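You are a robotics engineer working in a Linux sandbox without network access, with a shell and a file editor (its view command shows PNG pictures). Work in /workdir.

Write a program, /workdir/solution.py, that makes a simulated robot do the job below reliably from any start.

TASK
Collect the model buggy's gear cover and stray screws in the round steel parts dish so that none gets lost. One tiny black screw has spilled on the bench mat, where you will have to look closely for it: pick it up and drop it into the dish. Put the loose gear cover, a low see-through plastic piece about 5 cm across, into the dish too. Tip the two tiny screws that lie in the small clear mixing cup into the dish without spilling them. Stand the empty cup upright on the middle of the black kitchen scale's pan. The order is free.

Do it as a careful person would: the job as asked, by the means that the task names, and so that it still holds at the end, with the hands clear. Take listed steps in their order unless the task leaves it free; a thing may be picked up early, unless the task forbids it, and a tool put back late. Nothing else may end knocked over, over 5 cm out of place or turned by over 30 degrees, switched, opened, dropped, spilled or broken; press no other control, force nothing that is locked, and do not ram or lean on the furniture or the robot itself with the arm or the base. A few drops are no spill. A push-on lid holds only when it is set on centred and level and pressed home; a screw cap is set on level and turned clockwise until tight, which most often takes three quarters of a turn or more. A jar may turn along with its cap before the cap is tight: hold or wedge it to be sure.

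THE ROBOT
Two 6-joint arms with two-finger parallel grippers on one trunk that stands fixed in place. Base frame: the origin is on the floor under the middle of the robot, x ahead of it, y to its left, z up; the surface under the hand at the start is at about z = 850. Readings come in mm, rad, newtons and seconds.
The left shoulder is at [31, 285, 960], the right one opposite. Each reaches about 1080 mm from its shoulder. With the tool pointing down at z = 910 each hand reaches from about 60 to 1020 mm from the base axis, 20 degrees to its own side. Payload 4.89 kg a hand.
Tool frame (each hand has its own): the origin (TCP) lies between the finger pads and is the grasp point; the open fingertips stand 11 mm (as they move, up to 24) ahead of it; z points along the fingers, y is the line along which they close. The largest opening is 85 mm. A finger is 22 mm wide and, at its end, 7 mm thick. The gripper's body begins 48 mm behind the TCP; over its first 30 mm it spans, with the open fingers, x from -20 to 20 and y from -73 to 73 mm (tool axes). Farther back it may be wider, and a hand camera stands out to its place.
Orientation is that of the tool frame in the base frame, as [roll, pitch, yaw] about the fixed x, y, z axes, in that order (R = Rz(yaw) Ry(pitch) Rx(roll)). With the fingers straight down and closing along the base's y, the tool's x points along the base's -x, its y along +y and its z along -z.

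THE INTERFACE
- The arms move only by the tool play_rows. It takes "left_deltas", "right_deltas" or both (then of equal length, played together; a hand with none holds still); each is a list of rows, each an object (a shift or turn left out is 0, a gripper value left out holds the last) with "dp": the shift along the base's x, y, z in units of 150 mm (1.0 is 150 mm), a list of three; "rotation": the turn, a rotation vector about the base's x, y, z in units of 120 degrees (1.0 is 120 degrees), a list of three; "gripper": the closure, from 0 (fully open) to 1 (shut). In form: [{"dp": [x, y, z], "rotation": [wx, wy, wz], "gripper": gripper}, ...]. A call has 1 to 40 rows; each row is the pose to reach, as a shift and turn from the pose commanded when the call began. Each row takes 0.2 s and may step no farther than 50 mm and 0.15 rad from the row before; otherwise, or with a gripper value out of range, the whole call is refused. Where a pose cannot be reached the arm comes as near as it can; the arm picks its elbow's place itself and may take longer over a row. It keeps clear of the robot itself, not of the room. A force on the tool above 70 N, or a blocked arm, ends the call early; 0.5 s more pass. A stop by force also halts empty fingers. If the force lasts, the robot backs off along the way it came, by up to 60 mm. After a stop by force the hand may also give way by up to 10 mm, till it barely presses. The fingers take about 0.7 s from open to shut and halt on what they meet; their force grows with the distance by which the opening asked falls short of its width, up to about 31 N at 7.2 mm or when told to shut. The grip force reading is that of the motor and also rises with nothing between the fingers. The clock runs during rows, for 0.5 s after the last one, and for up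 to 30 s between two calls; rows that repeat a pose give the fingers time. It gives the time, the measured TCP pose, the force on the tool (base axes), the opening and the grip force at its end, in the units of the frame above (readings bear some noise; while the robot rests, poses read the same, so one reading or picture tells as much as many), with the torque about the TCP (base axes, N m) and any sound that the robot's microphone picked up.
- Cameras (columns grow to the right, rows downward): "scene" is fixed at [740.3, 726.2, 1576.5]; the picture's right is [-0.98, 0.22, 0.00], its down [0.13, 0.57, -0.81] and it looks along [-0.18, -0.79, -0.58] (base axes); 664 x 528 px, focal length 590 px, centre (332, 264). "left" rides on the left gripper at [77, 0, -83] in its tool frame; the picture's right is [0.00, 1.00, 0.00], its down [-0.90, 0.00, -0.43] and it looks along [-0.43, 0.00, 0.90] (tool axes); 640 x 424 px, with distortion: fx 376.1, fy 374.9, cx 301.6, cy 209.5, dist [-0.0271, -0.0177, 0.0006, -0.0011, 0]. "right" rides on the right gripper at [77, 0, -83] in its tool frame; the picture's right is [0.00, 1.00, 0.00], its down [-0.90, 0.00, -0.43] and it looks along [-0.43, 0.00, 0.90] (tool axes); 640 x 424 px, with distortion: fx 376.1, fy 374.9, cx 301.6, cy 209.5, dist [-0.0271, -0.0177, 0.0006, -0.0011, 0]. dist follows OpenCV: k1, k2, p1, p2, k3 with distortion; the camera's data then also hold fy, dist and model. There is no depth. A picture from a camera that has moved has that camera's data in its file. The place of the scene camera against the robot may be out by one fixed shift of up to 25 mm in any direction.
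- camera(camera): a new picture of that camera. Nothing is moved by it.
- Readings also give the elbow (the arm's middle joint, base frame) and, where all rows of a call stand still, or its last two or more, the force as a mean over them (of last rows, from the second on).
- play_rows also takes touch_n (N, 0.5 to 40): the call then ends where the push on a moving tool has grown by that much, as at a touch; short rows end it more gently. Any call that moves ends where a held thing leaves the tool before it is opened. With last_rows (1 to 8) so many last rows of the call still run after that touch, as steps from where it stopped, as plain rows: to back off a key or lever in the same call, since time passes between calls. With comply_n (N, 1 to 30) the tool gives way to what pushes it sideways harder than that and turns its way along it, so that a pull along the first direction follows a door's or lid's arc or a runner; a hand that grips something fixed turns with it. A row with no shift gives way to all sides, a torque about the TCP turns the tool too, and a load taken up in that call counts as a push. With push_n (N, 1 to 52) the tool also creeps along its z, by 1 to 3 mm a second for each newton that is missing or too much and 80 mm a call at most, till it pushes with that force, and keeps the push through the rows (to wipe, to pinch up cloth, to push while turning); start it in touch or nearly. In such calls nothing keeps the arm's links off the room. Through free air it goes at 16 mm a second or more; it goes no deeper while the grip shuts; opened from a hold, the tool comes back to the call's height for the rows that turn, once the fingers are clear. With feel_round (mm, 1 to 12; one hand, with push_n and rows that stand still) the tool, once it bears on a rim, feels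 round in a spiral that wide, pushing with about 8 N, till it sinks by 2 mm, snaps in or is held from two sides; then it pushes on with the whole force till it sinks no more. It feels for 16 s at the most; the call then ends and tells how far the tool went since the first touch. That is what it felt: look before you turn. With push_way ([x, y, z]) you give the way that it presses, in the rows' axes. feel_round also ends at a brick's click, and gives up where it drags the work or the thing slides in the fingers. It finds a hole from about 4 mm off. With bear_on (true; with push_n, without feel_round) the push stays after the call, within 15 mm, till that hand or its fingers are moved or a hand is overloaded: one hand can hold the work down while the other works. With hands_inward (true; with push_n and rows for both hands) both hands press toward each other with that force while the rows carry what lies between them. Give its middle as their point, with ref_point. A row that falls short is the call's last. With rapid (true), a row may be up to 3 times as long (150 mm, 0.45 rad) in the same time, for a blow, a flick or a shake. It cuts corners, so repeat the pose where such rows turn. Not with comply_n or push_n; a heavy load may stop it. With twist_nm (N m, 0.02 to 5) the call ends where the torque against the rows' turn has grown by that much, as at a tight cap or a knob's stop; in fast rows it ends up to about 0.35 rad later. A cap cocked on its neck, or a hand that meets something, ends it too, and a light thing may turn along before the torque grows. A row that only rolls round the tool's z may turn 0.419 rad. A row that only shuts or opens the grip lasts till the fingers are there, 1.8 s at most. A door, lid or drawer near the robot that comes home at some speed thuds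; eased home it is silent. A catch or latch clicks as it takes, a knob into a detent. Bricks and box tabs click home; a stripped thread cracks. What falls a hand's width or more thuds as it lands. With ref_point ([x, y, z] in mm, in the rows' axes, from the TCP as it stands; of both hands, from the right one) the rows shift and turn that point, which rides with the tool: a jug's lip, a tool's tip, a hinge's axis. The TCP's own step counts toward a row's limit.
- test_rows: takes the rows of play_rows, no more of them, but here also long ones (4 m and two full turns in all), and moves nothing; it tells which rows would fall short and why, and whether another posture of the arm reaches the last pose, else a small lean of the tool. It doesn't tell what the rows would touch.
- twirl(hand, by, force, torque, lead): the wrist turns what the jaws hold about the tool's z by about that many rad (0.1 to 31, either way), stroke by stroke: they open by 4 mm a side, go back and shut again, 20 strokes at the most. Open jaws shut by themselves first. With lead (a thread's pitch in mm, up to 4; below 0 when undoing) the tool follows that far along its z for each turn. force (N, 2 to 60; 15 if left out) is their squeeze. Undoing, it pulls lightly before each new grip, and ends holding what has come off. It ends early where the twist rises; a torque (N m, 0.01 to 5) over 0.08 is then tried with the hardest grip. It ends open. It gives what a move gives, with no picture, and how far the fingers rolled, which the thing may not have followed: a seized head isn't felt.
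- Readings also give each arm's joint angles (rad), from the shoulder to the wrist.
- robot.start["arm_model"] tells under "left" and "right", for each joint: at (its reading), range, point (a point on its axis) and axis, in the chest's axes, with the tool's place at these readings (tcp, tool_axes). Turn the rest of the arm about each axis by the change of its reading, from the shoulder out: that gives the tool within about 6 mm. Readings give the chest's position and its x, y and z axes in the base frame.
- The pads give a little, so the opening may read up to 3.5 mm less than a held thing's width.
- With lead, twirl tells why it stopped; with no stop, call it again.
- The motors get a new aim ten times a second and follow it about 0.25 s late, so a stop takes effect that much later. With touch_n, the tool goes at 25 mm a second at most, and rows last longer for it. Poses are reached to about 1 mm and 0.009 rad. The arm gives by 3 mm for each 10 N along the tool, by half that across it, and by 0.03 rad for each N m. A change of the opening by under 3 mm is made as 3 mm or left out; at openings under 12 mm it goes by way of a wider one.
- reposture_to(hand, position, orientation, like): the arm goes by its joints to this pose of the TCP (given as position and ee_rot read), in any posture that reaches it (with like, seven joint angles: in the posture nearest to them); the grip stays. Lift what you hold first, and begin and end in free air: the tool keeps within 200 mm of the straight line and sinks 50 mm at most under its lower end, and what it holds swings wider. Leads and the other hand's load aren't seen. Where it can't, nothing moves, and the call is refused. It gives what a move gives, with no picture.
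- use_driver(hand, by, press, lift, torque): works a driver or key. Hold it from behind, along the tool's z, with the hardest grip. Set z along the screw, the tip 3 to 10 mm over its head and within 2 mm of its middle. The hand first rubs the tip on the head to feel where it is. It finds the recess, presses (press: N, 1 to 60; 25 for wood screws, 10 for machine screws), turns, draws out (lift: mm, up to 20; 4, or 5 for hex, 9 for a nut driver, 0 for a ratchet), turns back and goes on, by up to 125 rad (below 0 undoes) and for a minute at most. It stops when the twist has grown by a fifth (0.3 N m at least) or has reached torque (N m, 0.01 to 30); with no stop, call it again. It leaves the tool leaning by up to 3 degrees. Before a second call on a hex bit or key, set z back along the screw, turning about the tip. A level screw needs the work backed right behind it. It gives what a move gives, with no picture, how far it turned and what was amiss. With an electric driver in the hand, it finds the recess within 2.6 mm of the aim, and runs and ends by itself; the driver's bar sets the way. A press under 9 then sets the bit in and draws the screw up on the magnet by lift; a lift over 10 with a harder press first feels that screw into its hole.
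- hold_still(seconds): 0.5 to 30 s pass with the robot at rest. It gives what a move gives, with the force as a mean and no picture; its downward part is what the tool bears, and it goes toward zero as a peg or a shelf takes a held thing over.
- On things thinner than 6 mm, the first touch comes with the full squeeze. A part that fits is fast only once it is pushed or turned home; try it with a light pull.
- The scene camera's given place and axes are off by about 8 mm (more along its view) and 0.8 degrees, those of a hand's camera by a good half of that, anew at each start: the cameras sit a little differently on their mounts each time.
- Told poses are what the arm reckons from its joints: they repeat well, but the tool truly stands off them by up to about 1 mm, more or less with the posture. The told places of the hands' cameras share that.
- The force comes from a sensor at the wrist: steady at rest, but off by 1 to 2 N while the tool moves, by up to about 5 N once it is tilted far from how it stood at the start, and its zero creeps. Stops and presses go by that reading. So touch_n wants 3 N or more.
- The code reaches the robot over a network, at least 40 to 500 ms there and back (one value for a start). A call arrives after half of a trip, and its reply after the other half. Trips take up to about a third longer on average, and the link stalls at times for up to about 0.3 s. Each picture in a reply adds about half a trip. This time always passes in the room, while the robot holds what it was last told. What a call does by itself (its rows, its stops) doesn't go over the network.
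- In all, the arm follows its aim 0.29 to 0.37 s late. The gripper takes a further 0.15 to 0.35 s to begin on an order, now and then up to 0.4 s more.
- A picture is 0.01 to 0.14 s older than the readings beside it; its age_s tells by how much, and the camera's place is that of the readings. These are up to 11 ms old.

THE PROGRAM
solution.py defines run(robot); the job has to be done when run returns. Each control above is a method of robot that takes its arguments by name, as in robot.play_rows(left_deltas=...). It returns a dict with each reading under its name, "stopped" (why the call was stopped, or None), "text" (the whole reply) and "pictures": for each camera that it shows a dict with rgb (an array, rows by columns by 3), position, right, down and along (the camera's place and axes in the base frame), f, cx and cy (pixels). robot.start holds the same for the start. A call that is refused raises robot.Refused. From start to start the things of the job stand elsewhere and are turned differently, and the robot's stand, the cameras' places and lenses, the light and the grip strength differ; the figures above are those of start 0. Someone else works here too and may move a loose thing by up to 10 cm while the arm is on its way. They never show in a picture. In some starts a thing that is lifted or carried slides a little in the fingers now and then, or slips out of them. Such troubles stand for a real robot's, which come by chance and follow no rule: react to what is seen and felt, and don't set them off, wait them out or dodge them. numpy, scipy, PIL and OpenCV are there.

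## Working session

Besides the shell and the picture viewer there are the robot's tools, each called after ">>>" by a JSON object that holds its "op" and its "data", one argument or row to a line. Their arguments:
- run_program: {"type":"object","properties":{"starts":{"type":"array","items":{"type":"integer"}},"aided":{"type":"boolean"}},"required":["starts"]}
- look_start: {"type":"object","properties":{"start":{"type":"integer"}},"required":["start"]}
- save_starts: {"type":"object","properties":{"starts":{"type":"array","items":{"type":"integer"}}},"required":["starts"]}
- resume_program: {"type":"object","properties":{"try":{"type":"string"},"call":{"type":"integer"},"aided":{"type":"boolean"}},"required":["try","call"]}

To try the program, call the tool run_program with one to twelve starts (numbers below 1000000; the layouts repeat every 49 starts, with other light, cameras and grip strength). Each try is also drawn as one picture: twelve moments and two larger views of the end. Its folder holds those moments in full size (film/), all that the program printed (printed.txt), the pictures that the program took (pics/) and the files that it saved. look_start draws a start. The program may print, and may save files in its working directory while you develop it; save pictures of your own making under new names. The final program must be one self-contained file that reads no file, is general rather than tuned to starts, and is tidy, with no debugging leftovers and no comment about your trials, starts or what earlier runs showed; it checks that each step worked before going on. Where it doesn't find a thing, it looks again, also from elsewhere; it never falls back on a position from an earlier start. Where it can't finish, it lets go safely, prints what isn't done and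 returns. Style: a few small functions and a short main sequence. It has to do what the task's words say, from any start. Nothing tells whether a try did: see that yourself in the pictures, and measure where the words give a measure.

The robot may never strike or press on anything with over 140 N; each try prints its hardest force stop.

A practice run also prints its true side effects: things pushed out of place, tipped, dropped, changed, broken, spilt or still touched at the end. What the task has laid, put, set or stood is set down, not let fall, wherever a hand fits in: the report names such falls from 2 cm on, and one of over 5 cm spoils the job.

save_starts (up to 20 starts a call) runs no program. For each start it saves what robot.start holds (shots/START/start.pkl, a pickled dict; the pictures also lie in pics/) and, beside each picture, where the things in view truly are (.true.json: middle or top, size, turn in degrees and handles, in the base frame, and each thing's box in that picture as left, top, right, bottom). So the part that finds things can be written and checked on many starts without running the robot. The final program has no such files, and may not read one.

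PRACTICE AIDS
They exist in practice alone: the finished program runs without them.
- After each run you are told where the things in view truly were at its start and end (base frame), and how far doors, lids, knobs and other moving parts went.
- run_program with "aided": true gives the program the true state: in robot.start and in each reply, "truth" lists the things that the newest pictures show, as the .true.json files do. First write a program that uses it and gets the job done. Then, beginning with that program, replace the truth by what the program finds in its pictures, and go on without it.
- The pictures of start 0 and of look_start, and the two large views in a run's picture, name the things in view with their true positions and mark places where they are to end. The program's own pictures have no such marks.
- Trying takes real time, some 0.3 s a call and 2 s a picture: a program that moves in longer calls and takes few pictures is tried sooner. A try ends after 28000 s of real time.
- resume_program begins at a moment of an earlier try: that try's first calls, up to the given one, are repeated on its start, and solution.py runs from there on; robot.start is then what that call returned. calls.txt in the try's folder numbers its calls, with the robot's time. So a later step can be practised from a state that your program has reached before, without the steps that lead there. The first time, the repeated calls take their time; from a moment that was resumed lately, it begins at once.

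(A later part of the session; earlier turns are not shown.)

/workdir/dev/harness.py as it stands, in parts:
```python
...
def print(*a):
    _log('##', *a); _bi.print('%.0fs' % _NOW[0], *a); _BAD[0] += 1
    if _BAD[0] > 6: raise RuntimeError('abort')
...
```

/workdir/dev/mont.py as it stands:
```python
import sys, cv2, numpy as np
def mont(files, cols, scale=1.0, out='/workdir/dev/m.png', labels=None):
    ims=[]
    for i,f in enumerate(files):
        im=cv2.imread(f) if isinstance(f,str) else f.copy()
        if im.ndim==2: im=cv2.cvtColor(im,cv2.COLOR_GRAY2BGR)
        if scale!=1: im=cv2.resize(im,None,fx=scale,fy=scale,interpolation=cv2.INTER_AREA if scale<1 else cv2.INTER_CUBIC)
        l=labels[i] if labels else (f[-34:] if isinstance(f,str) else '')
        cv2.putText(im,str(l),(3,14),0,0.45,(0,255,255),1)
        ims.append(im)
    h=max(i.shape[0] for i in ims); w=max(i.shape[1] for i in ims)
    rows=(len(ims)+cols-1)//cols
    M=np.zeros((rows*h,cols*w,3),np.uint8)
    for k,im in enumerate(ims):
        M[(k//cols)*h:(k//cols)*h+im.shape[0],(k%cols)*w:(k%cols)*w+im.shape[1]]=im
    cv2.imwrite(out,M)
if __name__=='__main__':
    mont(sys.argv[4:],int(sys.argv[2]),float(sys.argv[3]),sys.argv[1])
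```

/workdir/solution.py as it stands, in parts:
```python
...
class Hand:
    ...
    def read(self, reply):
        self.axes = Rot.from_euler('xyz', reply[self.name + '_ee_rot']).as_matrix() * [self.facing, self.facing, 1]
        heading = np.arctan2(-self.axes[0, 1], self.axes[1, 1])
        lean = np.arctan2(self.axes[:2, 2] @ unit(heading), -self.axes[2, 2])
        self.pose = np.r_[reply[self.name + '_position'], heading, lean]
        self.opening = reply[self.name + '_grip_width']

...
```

View /workdir/dev/m.png

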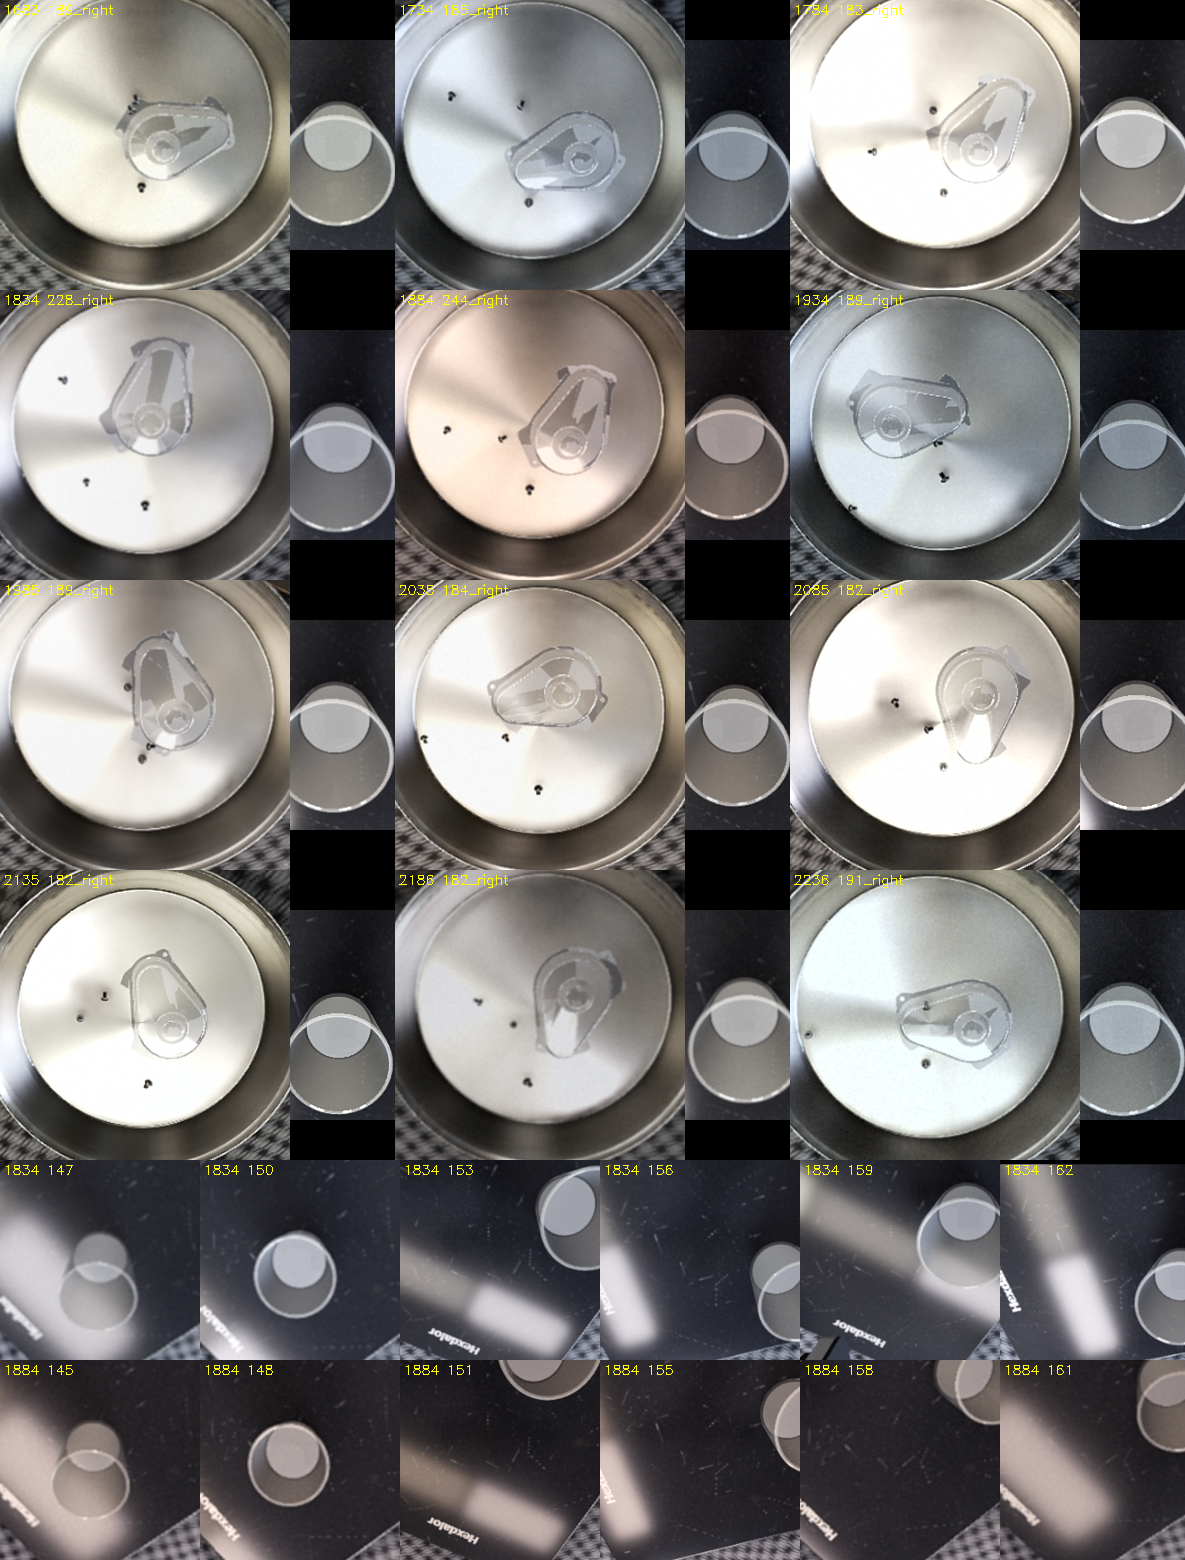

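>>> {"op": "run_program", "data": {
  "starts": [2286,2336,2386,2437,2487,2537,2551,2637,2691,2704,2788,2794]
}}

```text
start 2286: the program ran to its end; ended at 374 s after 171 calls; force stops 0; side effects: none; picture: runs/058_start2286/film.png
truly, at the start (base frame, mm): steel parts dish middle [523.0, -159.0, 871.0], turned 70.0 degrees; clear gear cover middle [998.0, 64.0, 858.0], turned 13.0 degrees; mixing cup middle [457.0, 31.0, 878.0], turned 45.0 degrees; kitchen scale pan top [558.0, 240.0, 868.0], turned -90.0 degrees; kitchen scale tare button middle [454.0, 185.0, 869.0], slid to -0.0 (shut 0.0, open 2.0); kitchen scale middle [540.0, 240.0, 859.0], turned -90.0 degrees; front suspension arm middle [736.0, 264.0, 875.0], turned to -0.1 degrees (shut -2.0, open 11.0); ribbed front wheel middle [738.0, 298.0, 877.0], turned -3.0 degrees; front suspension arm middle [738.0, 187.0, 875.0], turned to -0.1 degrees (shut -2.0, open 11.0); battery pack middle [710.0, -260.0, 858.0], turned -102.0 degrees; steering knuckle middle [740.0, 159.0, 877.0], turned to -0.0 degrees (shut -25.0, open 25.0); ribbed front wheel middle [740.0, 150.0, 877.0], turned 0.0 degrees; steering rack middle [753.0, 226.0, 870.0], slid to -0.0 (shut -7.0, open 7.0); tie rod middle [755.0, 182.0, 877.0], slid to -0.0 (shut -7.0, open 7.0); steering bellcrank middle [764.0, 236.0, 872.0], turned to -0.0 degrees (shut -25.0, open 25.0); steering bellcrank middle [765.0, 216.0, 872.0], turned to -0.0 degrees (shut -25.0, open 25.0)
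truly, at the end (base frame, mm): motor screw middle [542.0, -151.0, 867.0], turned -148.0 degrees; steel parts dish middle [523.0, -159.0, 871.0], turned 70.0 degrees; clear gear cover middle [514.0, -171.0, 872.0], turned -94.0 degrees; mixing cup middle [559.0, 241.0, 896.0], turned 50.0 degrees; cover screw middle [539.0, -215.0, 865.0], turned -108.0 degrees; cover screw middle [552.0, -151.0, 865.0], turned 120.0 degrees; kitchen scale pan top [558.0, 240.0, 868.0], turned -90.0 degrees
truly, parts that move: kitchen scale tare button slides from 0 (shut) to 2 (open) mm: -0 at the start, -0 to -0 on the way, -0 at the end; front suspension arm turns from -2 (shut) to 11 (open) degrees: -0.1 at the start, -0.1 to -0.1 on the way, -0.1 at the end; front suspension arm turns from -2 (shut) to 11 (open) degrees: -0.1 at the start, -0.1 to -0.1 on the way, -0.1 at the end; steering knuckle turns from -25 (shut) to 25 (open) degrees: -0 at the start, -0 to -0 on the way, -0 at the end; steering rack slides from -7 (shut) to 7 (open) mm: -0 at the start, -0 to -0 on the way, -0 at the end; tie rod slides from -7 (shut) to 7 (open) mm: -0 at the start, -0 to -0 on the way, -0 at the end; steering bellcrank turns from -25 (shut) to 25 (open) degrees: -0 at the start, -0 to -0 on the way, -0 at the end; steering bellcrank turns from -25 (shut) to 25 (open) degrees: -0 at the start, -0 to -0 on the way, -0 at the end

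start 2336: the program ran to its end; ended at 382 s after 167 calls; force stops 0; side effects: none; picture: runs/058_start2336/film.png
truly, at the start (base frame, mm): steel parts dish middle [439.0, -440.0, 871.0], turned -147.0 degrees; clear gear cover middle [901.0, -144.0, 858.0], turned 29.0 degrees; mixing cup middle [466.0, -38.0, 878.0], turned 121.0 degrees; kitchen scale pan top [508.0, 140.0, 868.0], turned -90.0 degrees; kitchen scale tare button middle [404.0, 85.0, 869.0], slid to -0.0 (shut 0.0, open 2.0); battery pack middle [660.0, -360.0, 858.0], turned -102.0 degrees; kitchen scale middle [490.0, 140.0, 859.0], turned -90.0 degrees; battery pack middle [665.0, -430.0, 858.0], turned -10.0 degrees
truly, at the end (base frame, mm): steel parts dish middle [439.0, -440.0, 871.0], turned -147.0 degrees; clear gear cover middle [441.0, -424.0, 873.0], turned -60.0 degrees; mixing cup middle [511.0, 144.0, 896.0], turned 129.0 degrees; kitchen scale pan top [508.0, 140.0, 868.0], turned -90.0 degrees
truly, parts that move: kitchen scale tare button slides from 0 (shut) to 2 (open) mm: -0 at the start, -0 to -0 on the way, -0 at the end; servo tester switch slides from 0 (shut) to 8 (open) mm: 0 at the start, 0 to 0 on the way, 0 at the end; servo tester knob turns from -70 (shut) to 70 (open) degrees: -0 at the start, -0 to -0 on the way, -0 at the end; front suspension arm turns from -2 (shut) to 11 (open) degrees: -0.1 at the start, -0.1 to -0.1 on the way, -0.1 at the end; steering bellcrank turns from -25 (shut) to 25 (open) degrees: -0 at the start, -0 to -0 on the way, -0 at the end; steering bellcrank turns from -25 (shut) to 25 (open) degrees: -0 at the start, -0 to -0 on the way, -0 at the end; pit stand turntable turns from 0 (shut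) to 360 (open) degrees: 30 at the start, 30 to 30 on the way, 30 at the end; steering bellcrank turns from -25 (shut) to 25 (open) degrees: -0 at the start, -0 to -0 on the way, -0 at the end

start 2386: the program ran to its end; ended at 317 s after 167 calls; force stops 0; side effects: none; picture: runs/058_start2386/film.png
truly, at the start (base frame, mm): steel parts dish middle [580.0, -423.0, 871.0], turned -138.0 degrees; clear gear cover middle [796.0, 30.0, 858.0], turned -39.0 degrees; mixing cup middle [548.0, 60.0, 878.0], turned -131.0 degrees; kitchen scale pan top [608.0, 190.0, 868.0], turned -90.0 degrees; kitchen scale tare button middle [504.0, 135.0, 869.0], slid to -0.0 (shut 0.0, open 2.0); kitchen scale middle [590.0, 190.0, 859.0], turned -90.0 degrees; ribbed front wheel middle [790.0, 100.0, 877.0], turned 0.0 degrees
truly, at the end (base frame, mm): steel parts dish middle [580.0, -423.0, 871.0], turned -138.0 degrees; clear gear cover middle [568.0, -436.0, 872.0], turned -78.0 degrees; mixing cup middle [610.0, 191.0, 896.0], turned -158.0 degrees; kitchen scale pan top [608.0, 190.0, 868.0], turned -90.0 degrees
truly, parts that move: kitchen scale tare button slides from 0 (shut) to 2 (open) mm: -0 at the start, -0 to -0 on the way, -0 at the end; servo tester switch slides from 0 (shut) to 8 (open) mm: 0 at the start, 0 to 0 on the way, 0 at the end; servo tester knob turns from -70 (shut) to 70 (open) degrees: -0 at the start, -0 to -0 on the way, -0 at the end; front suspension arm turns from -2 (shut) to 11 (open) degrees: -0.1 at the start, -0.1 to -0.1 on the way, -0.1 at the end; tie rod slides from -7 (shut) to 7 (open) mm: -0 at the start, -0 to -0 on the way, -0 at the end; steering bellcrank turns from -25 (shut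) to 25 (open) degrees: -0 at the start, -0 to -0 on the way, -0 at the end; steering bellcrank turns from -25 (shut) to 25 (open) degrees: -0 at the start, -0 to -0 on the way, -0 at the end; front suspension arm turns from -2 (shut) to 11 (open) degrees: -0.1 at the start, -0.1 to -0.1 on the way, -0.1 at the end

start 2437: the program ran to its end; ended at 305 s after 166 calls; force stops 0; side effects: none; picture: runs/058_start2437/film.png
truly, at the start (base frame, mm): steel parts dish middle [495.0, -199.0, 871.0], turned 66.0 degrees; clear gear cover middle [847.0, -149.0, 858.0], turned 105.0 degrees; mixing cup middle [441.0, 53.0, 878.0], turned -39.0 degrees; kitchen scale pan top [558.0, 190.0, 868.0], turned -90.0 degrees; battery pack middle [710.0, -310.0, 858.0], turned -102.0 degrees; battery pack middle [715.0, -380.0, 858.0], turned -10.0 degrees; battery pack middle [780.0, -350.0, 858.0], turned -82.0 degrees; kitchen scale tare button middle [454.0, 135.0, 869.0], slid to -0.0 (shut 0.0, open 2.0); brushed motor middle [805.0, -275.0, 866.0], turned -90.0 degrees; brushed motor middle [790.0, -220.0, 866.0], turned -90.0 degrees; charger mode dial middle [820.0, -520.0, 894.0], turned to 0.0 degrees (shut 0.0, open 90.0)
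truly, at the end (base frame, mm): steel parts dish middle [495.0, -199.0, 871.0], turned 66.0 degrees; clear gear cover middle [481.0, -191.0, 872.0], turned 164.0 degrees; mixing cup middle [558.0, 193.0, 896.0], turned -27.0 degrees; kitchen scale pan top [558.0, 190.0, 868.0], turned -90.0 degrees
truly, parts that move: kitchen scale tare button slides from 0 (shut) to 2 (open) mm: -0 at the start, -0 to -0 on the way, -0 at the end; charger mode dial turns from 0 (shut) to 90 (open) degrees: 0 at the start, 0 to 0 on the way, 0 at the end; servo tester switch slides from 0 (shut) to 8 (open) mm: 0 at the start, 0 to 0 on the way, 0 at the end; servo tester knob turns from -70 (shut) to 70 (open) degrees: -0 at the start, -0 to -0 on the way, -0 at the end; front suspension arm turns from -2 (shut) to 11 (open) degrees: -0.1 at the start, -0.1 to -0.1 on the way, -0.1 at the end; tie rod slides from -7 (shut) to 7 (open) mm: -0 at the start, -0 to -0 on the way, -0 at the end; steering bellcrank turns from -25 (shut) to 25 (open) degrees: -0 at the start, -0 to -0 on the way, -0 at the end; steering rack slides from -7 (shut) to 7 (open) mm: -0 at the start, -0 to -0 on the way, -0 at the end

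start 2487: the program ran to its end; ended at 342 s after 166 calls; force stops 0; side effects: none; picture: runs/058_start2487/film.png
truly, at the start (base frame, mm): steel parts dish middle [494.0, -265.0, 871.0], turned 97.0 degrees; clear gear cover middle [1046.0, -167.0, 858.0], turned 136.0 degrees; mixing cup middle [423.0, -133.0, 878.0], turned 111.0 degrees; kitchen scale pan top [558.0, 190.0, 868.0], turned -90.0 degrees; kitchen scale tare button middle [454.0, 135.0, 869.0], slid to -0.0 (shut 0.0, open 2.0); kitchen scale middle [540.0, 190.0, 859.0], turned -90.0 degrees; front suspension arm middle [738.0, 137.0, 875.0], turned to -0.1 degrees (shut -2.0, open 11.0); steering knuckle middle [740.0, 110.0, 877.0], turned to -0.0 degrees (shut -25.0, open 25.0); ribbed front wheel middle [740.0, 100.0, 877.0], turned 0.0 degrees; battery pack middle [715.0, -380.0, 858.0], turned -10.0 degrees; battery pack middle [710.0, -310.0, 858.0], turned -102.0 degrees; front suspension arm middle [736.0, 214.0, 875.0], turned to -0.1 degrees (shut -2.0, open 11.0); tie rod middle [755.0, 132.0, 877.0], slid to -0.0 (shut -7.0, open 7.0); ribbed front wheel middle [738.0, 248.0, 877.0], turned -3.0 degrees; steering rack middle [752.0, 176.0, 870.0], slid to -0.0 (shut -7.0, open 7.0); steering bellcrank middle [765.0, 166.0, 872.0], turned to -0.0 degrees (shut -25.0, open 25.0)
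truly, at the end (base frame, mm): steel parts dish middle [494.0, -265.0, 871.0], turned 97.0 degrees; clear gear cover middle [486.0, -249.0, 873.0], turned 154.0 degrees; mixing cup middle [559.0, 190.0, 896.0], turned 164.0 degrees; kitchen scale pan top [558.0, 190.0, 868.0], turned -90.0 degrees
truly, parts that move: kitchen scale tare button slides from 0 (shut) to 2 (open) mm: -0 at the start, -0 to -0 on the way, -0 at the end; front suspension arm turns from -2 (shut) to 11 (open) degrees: -0.1 at the start, -0.1 to -0.1 on the way, -0.1 at the end; steering knuckle turns from -25 (shut) to 25 (open) degrees: -0 at the start, -0 to -0 on the way, -0 at the end; front suspension arm turns from -2 (shut) to 11 (open) degrees: -0.1 at the start, -0.1 to -0.1 on the way, -0.1 at the end; tie rod slides from -7 (shut) to 7 (open) mm: -0 at the start, -0 to -0 on the way, -0 at the end; steering rack slides from -7 (shut) to 7 (open) mm: -0 at the start, -0 to -0 on the way, -0 at the end; steering bellcrank turns from -25 (shut) to 25 (open) degrees: -0 at the start, -0 to -0 on the way, -0 at the end; servo tester switch slides from 0 (shut) to 8 (open) mm: 0 at the start, 0 to 0 on the way, 0 at the end

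start 2537: the program ran to its end; ended at 360 s after 173 calls; force stops 0; side effects: none; picture: runs/058_start2537/film.png
truly, at the start (base frame, mm): steel parts dish middle [492.0, -351.0, 871.0], turned 15.0 degrees; clear gear cover middle [1016.0, -70.0, 858.0], turned 34.0 degrees; mixing cup middle [608.0, 20.0, 878.0], turned -34.0 degrees; kitchen scale pan top [558.0, 190.0, 868.0], turned -90.0 degrees; kitchen scale tare button middle [454.0, 135.0, 869.0], slid to -0.0 (shut 0.0, open 2.0)
truly, at the end (base frame, mm): steel parts dish middle [492.0, -351.0, 871.0], turned 15.0 degrees; clear gear cover middle [483.0, -335.0, 873.0], turned -36.0 degrees; mixing cup middle [558.0, 187.0, 896.0], turned -23.0 degrees; kitchen scale pan top [558.0, 190.0, 868.0], turned -90.0 degrees
truly, parts that move: kitchen scale tare button slides from 0 (shut) to 2 (open) mm: -0 at the start, -0 to -0 on the way, -0 at the end; servo tester switch slides from 0 (shut) to 8 (open) mm: 0 at the start, 0 to 0 on the way, 0 at the end; servo tester knob turns from -70 (shut) to 70 (open) degrees: -0 at the start, -0 to -0 on the way, -0 at the end; front suspension arm turns from -2 (shut) to 11 (open) degrees: -0.1 at the start, -0.1 to -0.1 on the way, -0.1 at the end; tie rod slides from -7 (shut) to 7 (open) mm: -0 at the start, -0 to -0 on the way, -0 at the end; steering bellcrank turns from -25 (shut) to 25 (open) degrees: -0 at the start, -0 to -0 on the way, -0 at the end; steering bellcrank turns from -25 (shut) to 25 (open) degrees: -0 at the start, -0 to -0 on the way, -0 at the end; front suspension arm turns from -2 (shut) to 11 (open) degrees: -0.1 at the start, -0.1 to -0.1 on the way, -0.1 at the end

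start 2551: the program ran to its end; ended at 358 s after 172 calls; force stops 0; side effects: none; picture: runs/058_start2551/film.png
truly, at the start (base frame, mm): steel parts dish middle [570.0, -195.0, 871.0], turned -74.0 degrees; clear gear cover middle [785.0, 60.0, 858.0], turned -132.0 degrees; mixing cup middle [692.0, 32.0, 878.0], turned 54.0 degrees; kitchen scale pan top [608.0, 240.0, 868.0], turned -90.0 degrees; kitchen scale tare button middle [504.0, 185.0, 869.0], slid to -0.0 (shut 0.0, open 2.0); battery pack middle [760.0, -260.0, 858.0], turned -102.0 degrees
truly, at the end (base frame, mm): motor screw middle [589.0, -189.0, 867.0], turned -150.0 degrees; steel parts dish middle [570.0, -195.0, 871.0], turned -74.0 degrees; clear gear cover middle [556.0, -209.0, 873.0], turned -107.0 degrees; mixing cup middle [606.0, 238.0, 896.0], turned 73.0 degrees; cover screw middle [573.0, -205.0, 865.0], turned 0.0 degrees; cover screw middle [579.0, -213.0, 866.0], turned 163.0 degrees
truly, parts that move: kitchen scale tare button slides from 0 (shut) to 2 (open) mm: -0 at the start, -0 to -0 on the way, -0 at the end; front suspension arm turns from -2 (shut) to 11 (open) degrees: -0.1 at the start, -0.1 to -0.1 on the way, -0.1 at the end; tie rod slides from -7 (shut) to 7 (open) mm: -0 at the start, -0 to -0 on the way, -0 at the end; servo tester switch slides from 0 (shut) to 8 (open) mm: 0 at the start, 0 to 0 on the way, 0 at the end; servo tester knob turns from -70 (shut) to 70 (open) degrees: -0 at the start, -0 to -0 on the way, -0 at the end; front suspension arm turns from -2 (shut) to 11 (open) degrees: -0.1 at the start, -0.1 to -0.1 on the way, -0.1 at the end; steering bellcrank turns from -25 (shut) to 25 (open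) degrees: -0 at the start, -0 to -0 on the way, -0 at the end; drag link slides from -6 (shut) to 6 (open) mm: -0 at the start, -0 to -0 on the way, -0 at the end

start 2637: the program ran to its end; ended at 368 s after 169 calls; force stops 0; side effects: none; picture: runs/058_start2637/film.png
truly, at the start (base frame, mm): steel parts dish middle [290.0, -297.0, 871.0], turned -121.0 degrees; clear gear cover middle [878.0, -56.0, 858.0], turned 44.0 degrees; mixing cup middle [382.0, 125.0, 878.0], turned -63.0 degrees; kitchen scale pan top [358.0, 290.0, 868.0], turned -90.0 degrees; battery pack middle [510.0, -210.0, 858.0], turned -102.0 degrees; battery pack middle [515.0, -280.0, 858.0], turned -10.0 degrees; ribbed front wheel middle [540.0, 200.0, 877.0], turned 0.0 degrees; kitchen scale tare button middle [254.0, 235.0, 869.0], slid to -0.0 (shut 0.0, open 2.0)
truly, at the end (base frame, mm): steel parts dish middle [290.0, -297.0, 871.0], turned -121.0 degrees; clear gear cover middle [275.0, -286.0, 873.0], turned 10.0 degrees; mixing cup middle [359.0, 291.0, 896.0], turned -61.0 degrees; kitchen scale pan top [358.0, 290.0, 868.0], turned -90.0 degrees; kitchen scale middle [340.0, 290.0, 859.0], turned -90.0 degrees; battery pack middle [520.0, -550.0, 858.0], turned -20.0 degrees; pliers middle [488.0, 708.0, 858.0], turned -84.0 degrees; kitchen scale tare button middle [254.0, 235.0, 869.0], slid to -0.0 (shut 0.0, open 2.0)
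truly, parts that move: kitchen scale tare button slides from 0 (shut) to 2 (open) mm: -0 at the start, -0 to -0 on the way, -0 at the end; front suspension arm turns from -2 (shut) to 11 (open) degrees: -0.1 at the start, -0.1 to -0.1 on the way, -0.1 at the end; front suspension arm turns from -2 (shut) to 11 (open) degrees: -0.1 at the start, -0.1 to -0.1 on the way, -0.1 at the end; steering knuckle turns from -25 (shut) to 25 (open) degrees: -0 at the start, -0 to -0 on the way, -0 at the end; servo tester switch slides from 0 (shut) to 8 (open) mm: 0 at the start, 0 to 0 on the way, 0 at the end; servo tester knob turns from -70 (shut) to 70 (open) degrees: -0 at the start, -0 to -0 on the way, -0 at the end; drag link slides from -6 (shut) to 6 (open) mm: -0 at the start, -0 to -0 on the way, -0 at the end; servo horn turns from -30 (shut) to 30 (open) degrees: -0 at the start, -0 to -0 on the way, -0 at the end

start 2691: the program ran to its end; ended at 333 s after 170 calls; force stops 0; side effects: none; picture: runs/058_start2691/film.png
truly, at the start (base frame, mm): steel parts dish middle [532.0, -238.0, 871.0], turned 40.0 degrees; clear gear cover middle [1078.0, 211.0, 858.0], turned -25.0 degrees; mixing cup middle [501.0, -9.0, 878.0], turned -161.0 degrees; kitchen scale pan top [608.0, 190.0, 868.0], turned -90.0 degrees; kitchen scale tare button middle [504.0, 135.0, 869.0], slid to -0.0 (shut 0.0, open 2.0); kitchen scale middle [590.0, 190.0, 859.0], turned -90.0 degrees
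truly, at the end (base frame, mm): motor screw middle [551.0, -232.0, 867.0], turned -159.0 degrees; steel parts dish middle [532.0, -238.0, 871.0], turned 40.0 degrees; clear gear cover middle [515.0, -237.0, 873.0], turned -83.0 degrees; mixing cup middle [606.0, 191.0, 896.0], turned -158.0 degrees; cover screw middle [546.0, -272.0, 865.0], turned 40.0 degrees; cover screw middle [553.0, -268.0, 865.0], turned 87.0 degrees; kitchen scale pan top [608.0, 190.0, 868.0], turned -90.0 degrees
truly, parts that move: kitchen scale tare button slides from 0 (shut) to 2 (open) mm: -0 at the start, -0 to -0 on the way, -0 at the end; servo tester switch slides from 0 (shut) to 8 (open) mm: 0 at the start, 0 to 0 on the way, 0 at the end; servo tester knob turns from -70 (shut) to 70 (open) degrees: -0 at the start, -0 to -0 on the way, -0 at the end; front suspension arm turns from -2 (shut) to 11 (open) degrees: -0.1 at the start, -0.1 to -0.1 on the way, -0.1 at the end; tie rod slides from -7 (shut) to 7 (open) mm: -0 at the start, -0 to -0 on the way, -0 at the end; steering bellcrank turns from -25 (shut) to 25 (open) degrees: -0 at the start, -0 to -0 on the way, -0 at the end; front suspension arm turns from -2 (shut) to 11 (open) degrees: -0.1 at the start, -0.1 to -0.1 on the way, -0.1 at the end; front suspension arm turns from -2 (shut) to 11 (open) degrees: -0.1 at the start, -0.1 to -0.1 on the way, -0.1 at the end

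start 2704: the program ran to its end; ended at 392 s after 173 calls; force stops 0; side effects: none; picture: runs/058_start2704/film.png
truly, at the start (base frame, mm): steel parts dish middle [434.0, -242.0, 871.0], turned -108.0 degrees; clear gear cover middle [982.0, 200.0, 858.0], turned -91.0 degrees; mixing cup middle [463.0, 39.0, 878.0], turned -125.0 degrees; kitchen scale pan top [508.0, 190.0, 868.0], turned -90.0 degrees; battery pack middle [660.0, -310.0, 858.0], turned -102.0 degrees; battery pack middle [665.0, -380.0, 858.0], turned -10.0 degrees; brushed motor middle [740.0, -220.0, 866.0], turned -90.0 degrees; battery pack middle [730.0, -350.0, 858.0], turned -82.0 degrees; kitchen scale tare button middle [404.0, 135.0, 869.0], slid to -0.0 (shut 0.0, open 2.0); brushed motor middle [755.0, -275.0, 866.0], turned -90.0 degrees; kitchen scale middle [490.0, 190.0, 859.0], turned -90.0 degrees
truly, at the end (base frame, mm): motor screw middle [464.0, -229.0, 866.0], turned 26.0 degrees; steel parts dish middle [434.0, -242.0, 871.0], turned -108.0 degrees; clear gear cover middle [413.0, -248.0, 873.0], turned -131.0 degrees; mixing cup middle [510.0, 188.0, 896.0], turned -121.0 degrees; cover screw middle [442.0, -256.0, 865.0], turned 144.0 degrees; cover screw middle [459.0, -244.0, 865.0], turned -43.0 degrees; kitchen scale pan top [508.0, 190.0, 868.0], turned -90.0 degrees
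truly, parts that move: kitchen scale tare button slides from 0 (shut) to 2 (open) mm: -0 at the start, -0 to -0 on the way, -0 at the end; servo tester switch slides from 0 (shut) to 8 (open) mm: 0 at the start, 0 to 0 on the way, 0 at the end; servo tester knob turns from -70 (shut) to 70 (open) degrees: -0 at the start, -0 to -0 on the way, -0 at the end; front suspension arm turns from -2 (shut) to 11 (open) degrees: -0.1 at the start, -0.1 to -0.1 on the way, -0.1 at the end; tie rod slides from -7 (shut) to 7 (open) mm: -0 at the start, -0 to -0 on the way, -0 at the end; steering bellcrank turns from -25 (shut) to 25 (open) degrees: -0 at the start, -0 to -0 on the way, -0 at the end; steering rack slides from -7 (shut) to 7 (open) mm: -0 at the start, -0 to -0 on the way, -0 at the end; steering bellcrank turns from -25 (shut) to 25 (open) degrees: -0 at the start, -0 to -0 on the way, -0 at the end

start 2788: the program ran to its end; ended at 362 s after 168 calls; force stops 0; side effects: none; picture: runs/058_start2788/film.png
truly, at the start (base frame, mm): steel parts dish middle [480.0, -495.0, 871.0], turned -77.0 degrees; clear gear cover middle [938.0, -194.0, 858.0], turned -87.0 degrees; mixing cup middle [561.0, -139.0, 878.0], turned -98.0 degrees; kitchen scale pan top [558.0, 140.0, 868.0], turned -90.0 degrees; battery pack middle [715.0, -430.0, 858.0], turned -10.0 degrees; battery pack middle [710.0, -360.0, 858.0], turned -102.0 degrees; charger mode dial middle [820.0, -570.0, 894.0], turned to 0.0 degrees (shut 0.0, open 90.0); battery pack middle [780.0, -400.0, 858.0], turned -82.0 degrees; charger start key middle [822.0, -608.0, 888.0], slid to -0.0 (shut 0.0, open 2.0); brushed motor middle [805.0, -325.0, 866.0], turned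 -90.0 degrees; pack charger middle [840.0, -560.0, 873.0], turned -90.0 degrees; battery pack middle [720.0, -700.0, 858.0], turned -20.0 degrees; brushed motor middle [790.0, -270.0, 866.0], turned -90.0 degrees; pliers middle [688.0, 558.0, 858.0], turned -84.0 degrees; run-in voltage dial middle [894.0, -349.0, 884.0], turned to 0.0 degrees (shut 0.0, open 90.0)
truly, at the end (base frame, mm): steel parts dish middle [480.0, -495.0, 871.0], turned -77.0 degrees; clear gear cover middle [489.0, -480.0, 873.0], turned -60.0 degrees; mixing cup middle [558.0, 138.0, 896.0], turned -79.0 degrees; kitchen scale pan top [558.0, 140.0, 868.0], turned -90.0 degrees
truly, parts that move: charger mode dial turns from 0 (shut) to 90 (open) degrees: 0 at the start, 0 to 0 on the way, 0 at the end; charger start key slides from 0 (shut) to 2 (open) mm: -0 at the start, -0 to -0 on the way, -0 at the end; run-in voltage dial turns from 0 (shut) to 90 (open) degrees: 0 at the start, 0 to 0 on the way, 0 at the end; kitchen scale tare button slides from 0 (shut) to 2 (open) mm: -0 at the start, -0 to -0 on the way, -0 at the end; servo tester switch slides from 0 (shut) to 8 (open) mm: 0 at the start, 0 to 0 on the way, 0 at the end; servo tester knob turns from -70 (shut) to 70 (open) degrees: -0 at the start, -0 to -0 on the way, -0 at the end; front suspension arm turns from -2 (shut) to 11 (open) degrees: -0.1 at the start, -0.1 to -0.1 on the way, -0.1 at the end; tie rod slides from -7 (shut) to 7 (open) mm: -0 at the start, -0 to -0 on the way, -0 at the end

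start 2794: the program ran to its end; ended at 350 s after 174 calls; force stops 0; side effects: none; picture: runs/058_start2794/film.png
truly, at the start (base frame, mm): steel parts dish middle [441.0, -257.0, 871.0], turned -23.0 degrees; clear gear cover middle [949.0, -1.0, 858.0], turned -74.0 degrees; mixing cup middle [501.0, -21.0, 878.0], turned -40.0 degrees; kitchen scale pan top [458.0, 290.0, 868.0], turned -90.0 degrees; kitchen scale tare button middle [354.0, 235.0, 869.0], slid to -0.0 (shut 0.0, open 2.0); kitchen scale middle [440.0, 290.0, 859.0], turned -90.0 degrees
truly, at the end (base frame, mm): motor screw middle [459.0, -288.0, 866.0], turned -63.0 degrees; steel parts dish middle [441.0, -257.0, 871.0], turned -23.0 degrees; clear gear cover middle [423.0, -263.0, 873.0], turned -121.0 degrees; mixing cup middle [460.0, 293.0, 896.0], turned -17.0 degrees; cover screw middle [460.0, -283.0, 866.0], turned -133.0 degrees; cover screw middle [445.0, -255.0, 865.0], turned -51.0 degrees; kitchen scale pan top [458.0, 290.0, 868.0], turned -90.0 degrees
truly, parts that move: kitchen scale tare button slides from 0 (shut) to 2 (open) mm: -0 at the start, -0 to -0 on the way, -0 at the end; front suspension arm turns from -2 (shut) to 11 (open) degrees: -0.1 at the start, -0.1 to -0.1 on the way, -0.1 at the end; front suspension arm turns from -2 (shut) to 11 (open) degrees: -0.1 at the start, -0.1 to -0.1 on the way, -0.1 at the end; tie rod slides from -7 (shut) to 7 (open) mm: -0 at the start, -0 to -0 on the way, -0 at the end; steering rack slides from -7 (shut) to 7 (open) mm: -0 at the start, -0 to -0 on the way, -0 at the end; steering bellcrank turns from -25 (shut) to 25 (open) degrees: -0 at the start, -0 to -0 on the way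, -0 at the end; front suspension arm turns from -2 (shut) to 11 (open) degrees: -0.1 at the start, -0.1 to -0.1 on the way, -0.1 at the end; steering bellcrank turns from -25 (shut) to 25 (open) degrees: -0 at the start, -0 to -0 on the way, -0 at the end
```

```bash
cd /workdir; cmp solution.py dev/sol_056.py && echo same; python3 dev/endview.py 058 2286:523,-159 2336:439,-440 2386:580,-423 2437:495,-199 2487:494,-265 2537:492,-351 2551:570,-195 2637:290,-297 2691:532,-238 2704:434,-242 2788:480,-495 2794:441,-257; ls -la dev/m.png; wc -l solution.py
```

```text
same
-rw-r--r-- 1 agent agent 1921637 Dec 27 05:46 dev/m.png
1024 solution.py
```

View /workdir/dev/m.png

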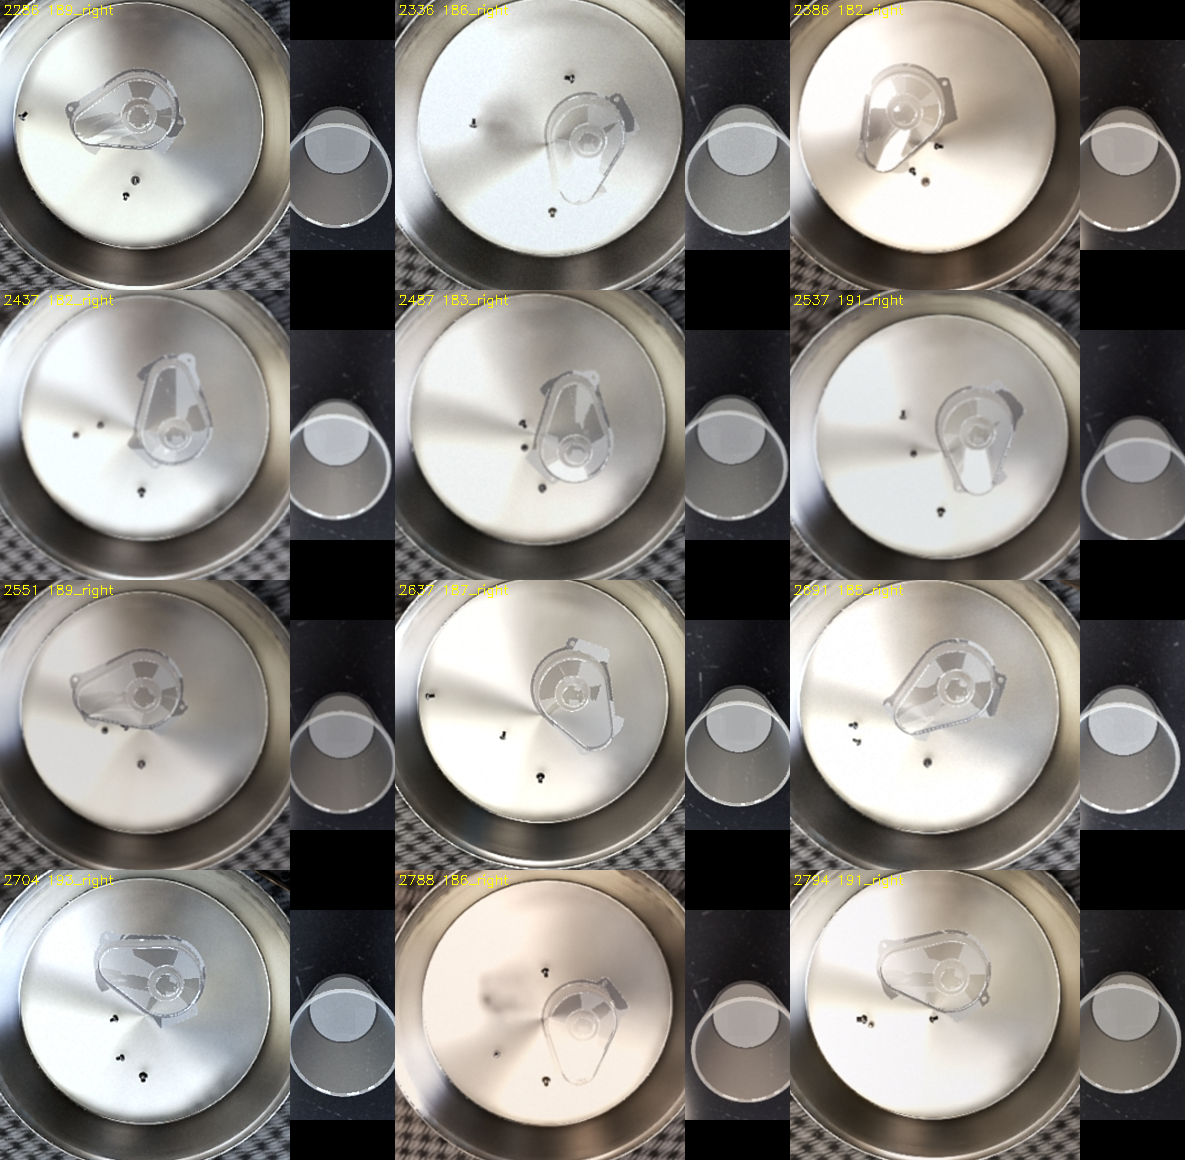

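```bash
cd /workdir; python3 - <<'E'
import cv2, numpy as np
m=cv2.imread('dev/m.png')
a=m[680:790,70:200]; b=m[970:1080,830:960]
o=np.hstack([cv2.resize(x,None,fx=5,fy=5,interpolation=cv2.INTER_CUBIC) for x in (a,b)])
cv2.imwrite('dev/m_zoom.png',o)
E
grep -nE "open\(|pickle|truth|imwrite|np\.save|start [0-9]|trial|TODO|debug" solution.py; python3 -c "import ast;ast.parse(open('/workdir/solution.py').read());print('parses')"; tail -45 solution.py
```

```text
219:    def landing(view, directions, trial):
220:        eye, axes = view.frame(trial)
225:        trial = mount + change
226:        gaps = [(landing(a, p, trial) - landing(b, q, trial)).ravel() for a, b, p, q in pairs]
227:        return np.concatenate(gaps + [0.05 * trial])
parses
def collect_cover(bench):
    if bench.grabs['cover'] and bench.near('cover', 'dish', 60) and holds_cover(bench):
        return
    hand = hand_to_fetch(bench, COVER, bench.places['cover'])
    bench.places['cover'] = cover = cover_lie(bench.locate(hand, 'cover'), bench.places['cover'])
    face_for_room(bench, hand, COVER, cover)
    lean = grip_pose(bench, hand, COVER, bench.places['dish'], DISH_FLOOR)[4]
    pick_up(bench, hand, COVER, grip_pose(bench, hand, COVER, cover, lean=lean))
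    bench.locate(hand, 'dish')
    heading = hand.outward(bench.places['dish'])
    spot = cover_spot(bench, np.sign(np.cos(cover[2] - hand.taken_at[3])) * unit(heading))
    set_down(bench, hand, grip_pose(bench, hand, COVER, np.r_[spot, heading], DISH_FLOOR, hand.taken_at[4]))
    if not holds_cover(bench):
        raise Mishap('the cover is not seen in the dish')


def attempt(bench, step, tries=10):
    """Try a step until its own checks pass, with a new survey when something is missing or it keeps failing."""
    unmapped = not bench.surveys
    for hand in bench.hands:
        hand.shortfalls = 0
    for count in range(1, tries + 1):
        if sum(hand.knocks for hand in bench.hands) > 1:  # something unseen is in the arms' way
            break
        try:
            if unmapped:
                bench.survey()
                unmapped = False
            step(bench)
            return True
        except Mishap as mishap:
            print(f'{step.__name__}: {mishap}')
            unmapped |= isinstance(mishap, Missing) or count % 5 == 0
            recover(bench)
    return False


def run(robot):
    bench = Bench(robot)
    undone = [step for step in (collect_screw, empty_cup, check_pour, collect_cover) if not attempt(bench, step)]
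    for step in dict.fromkeys(undone + [empty_cup]):  # what was in the way is gone now; the cup may have been moved
        if not attempt(bench, step):
            print(f'Not done: {step.__name__}.')
    with suppress(Mishap):
        bench.park()
```

View /workdir/dev/m_zoom.png

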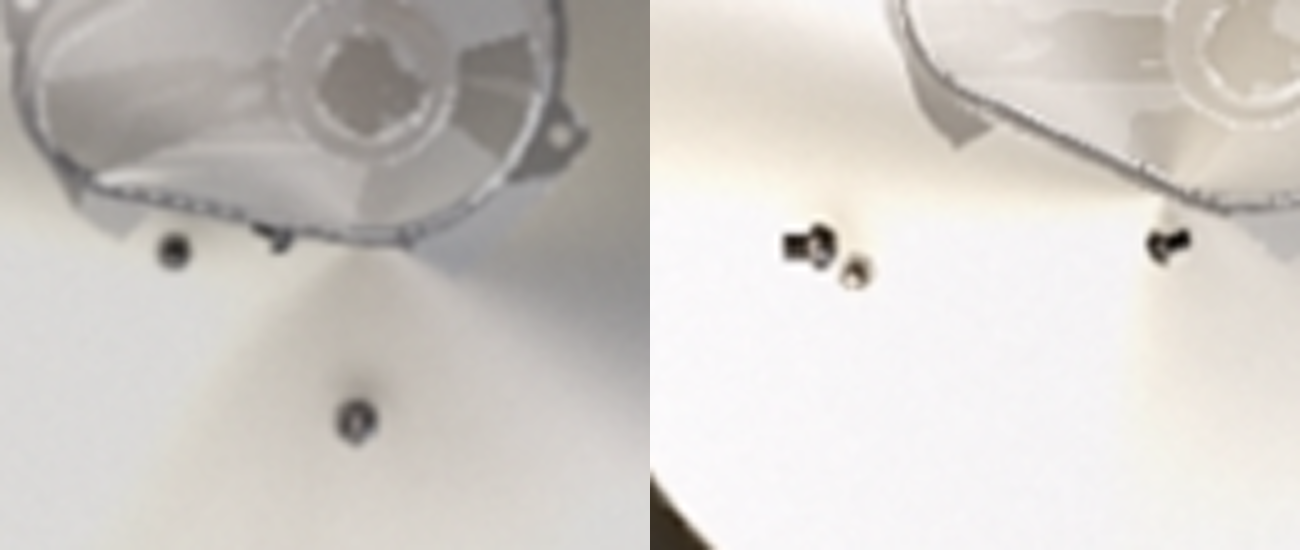

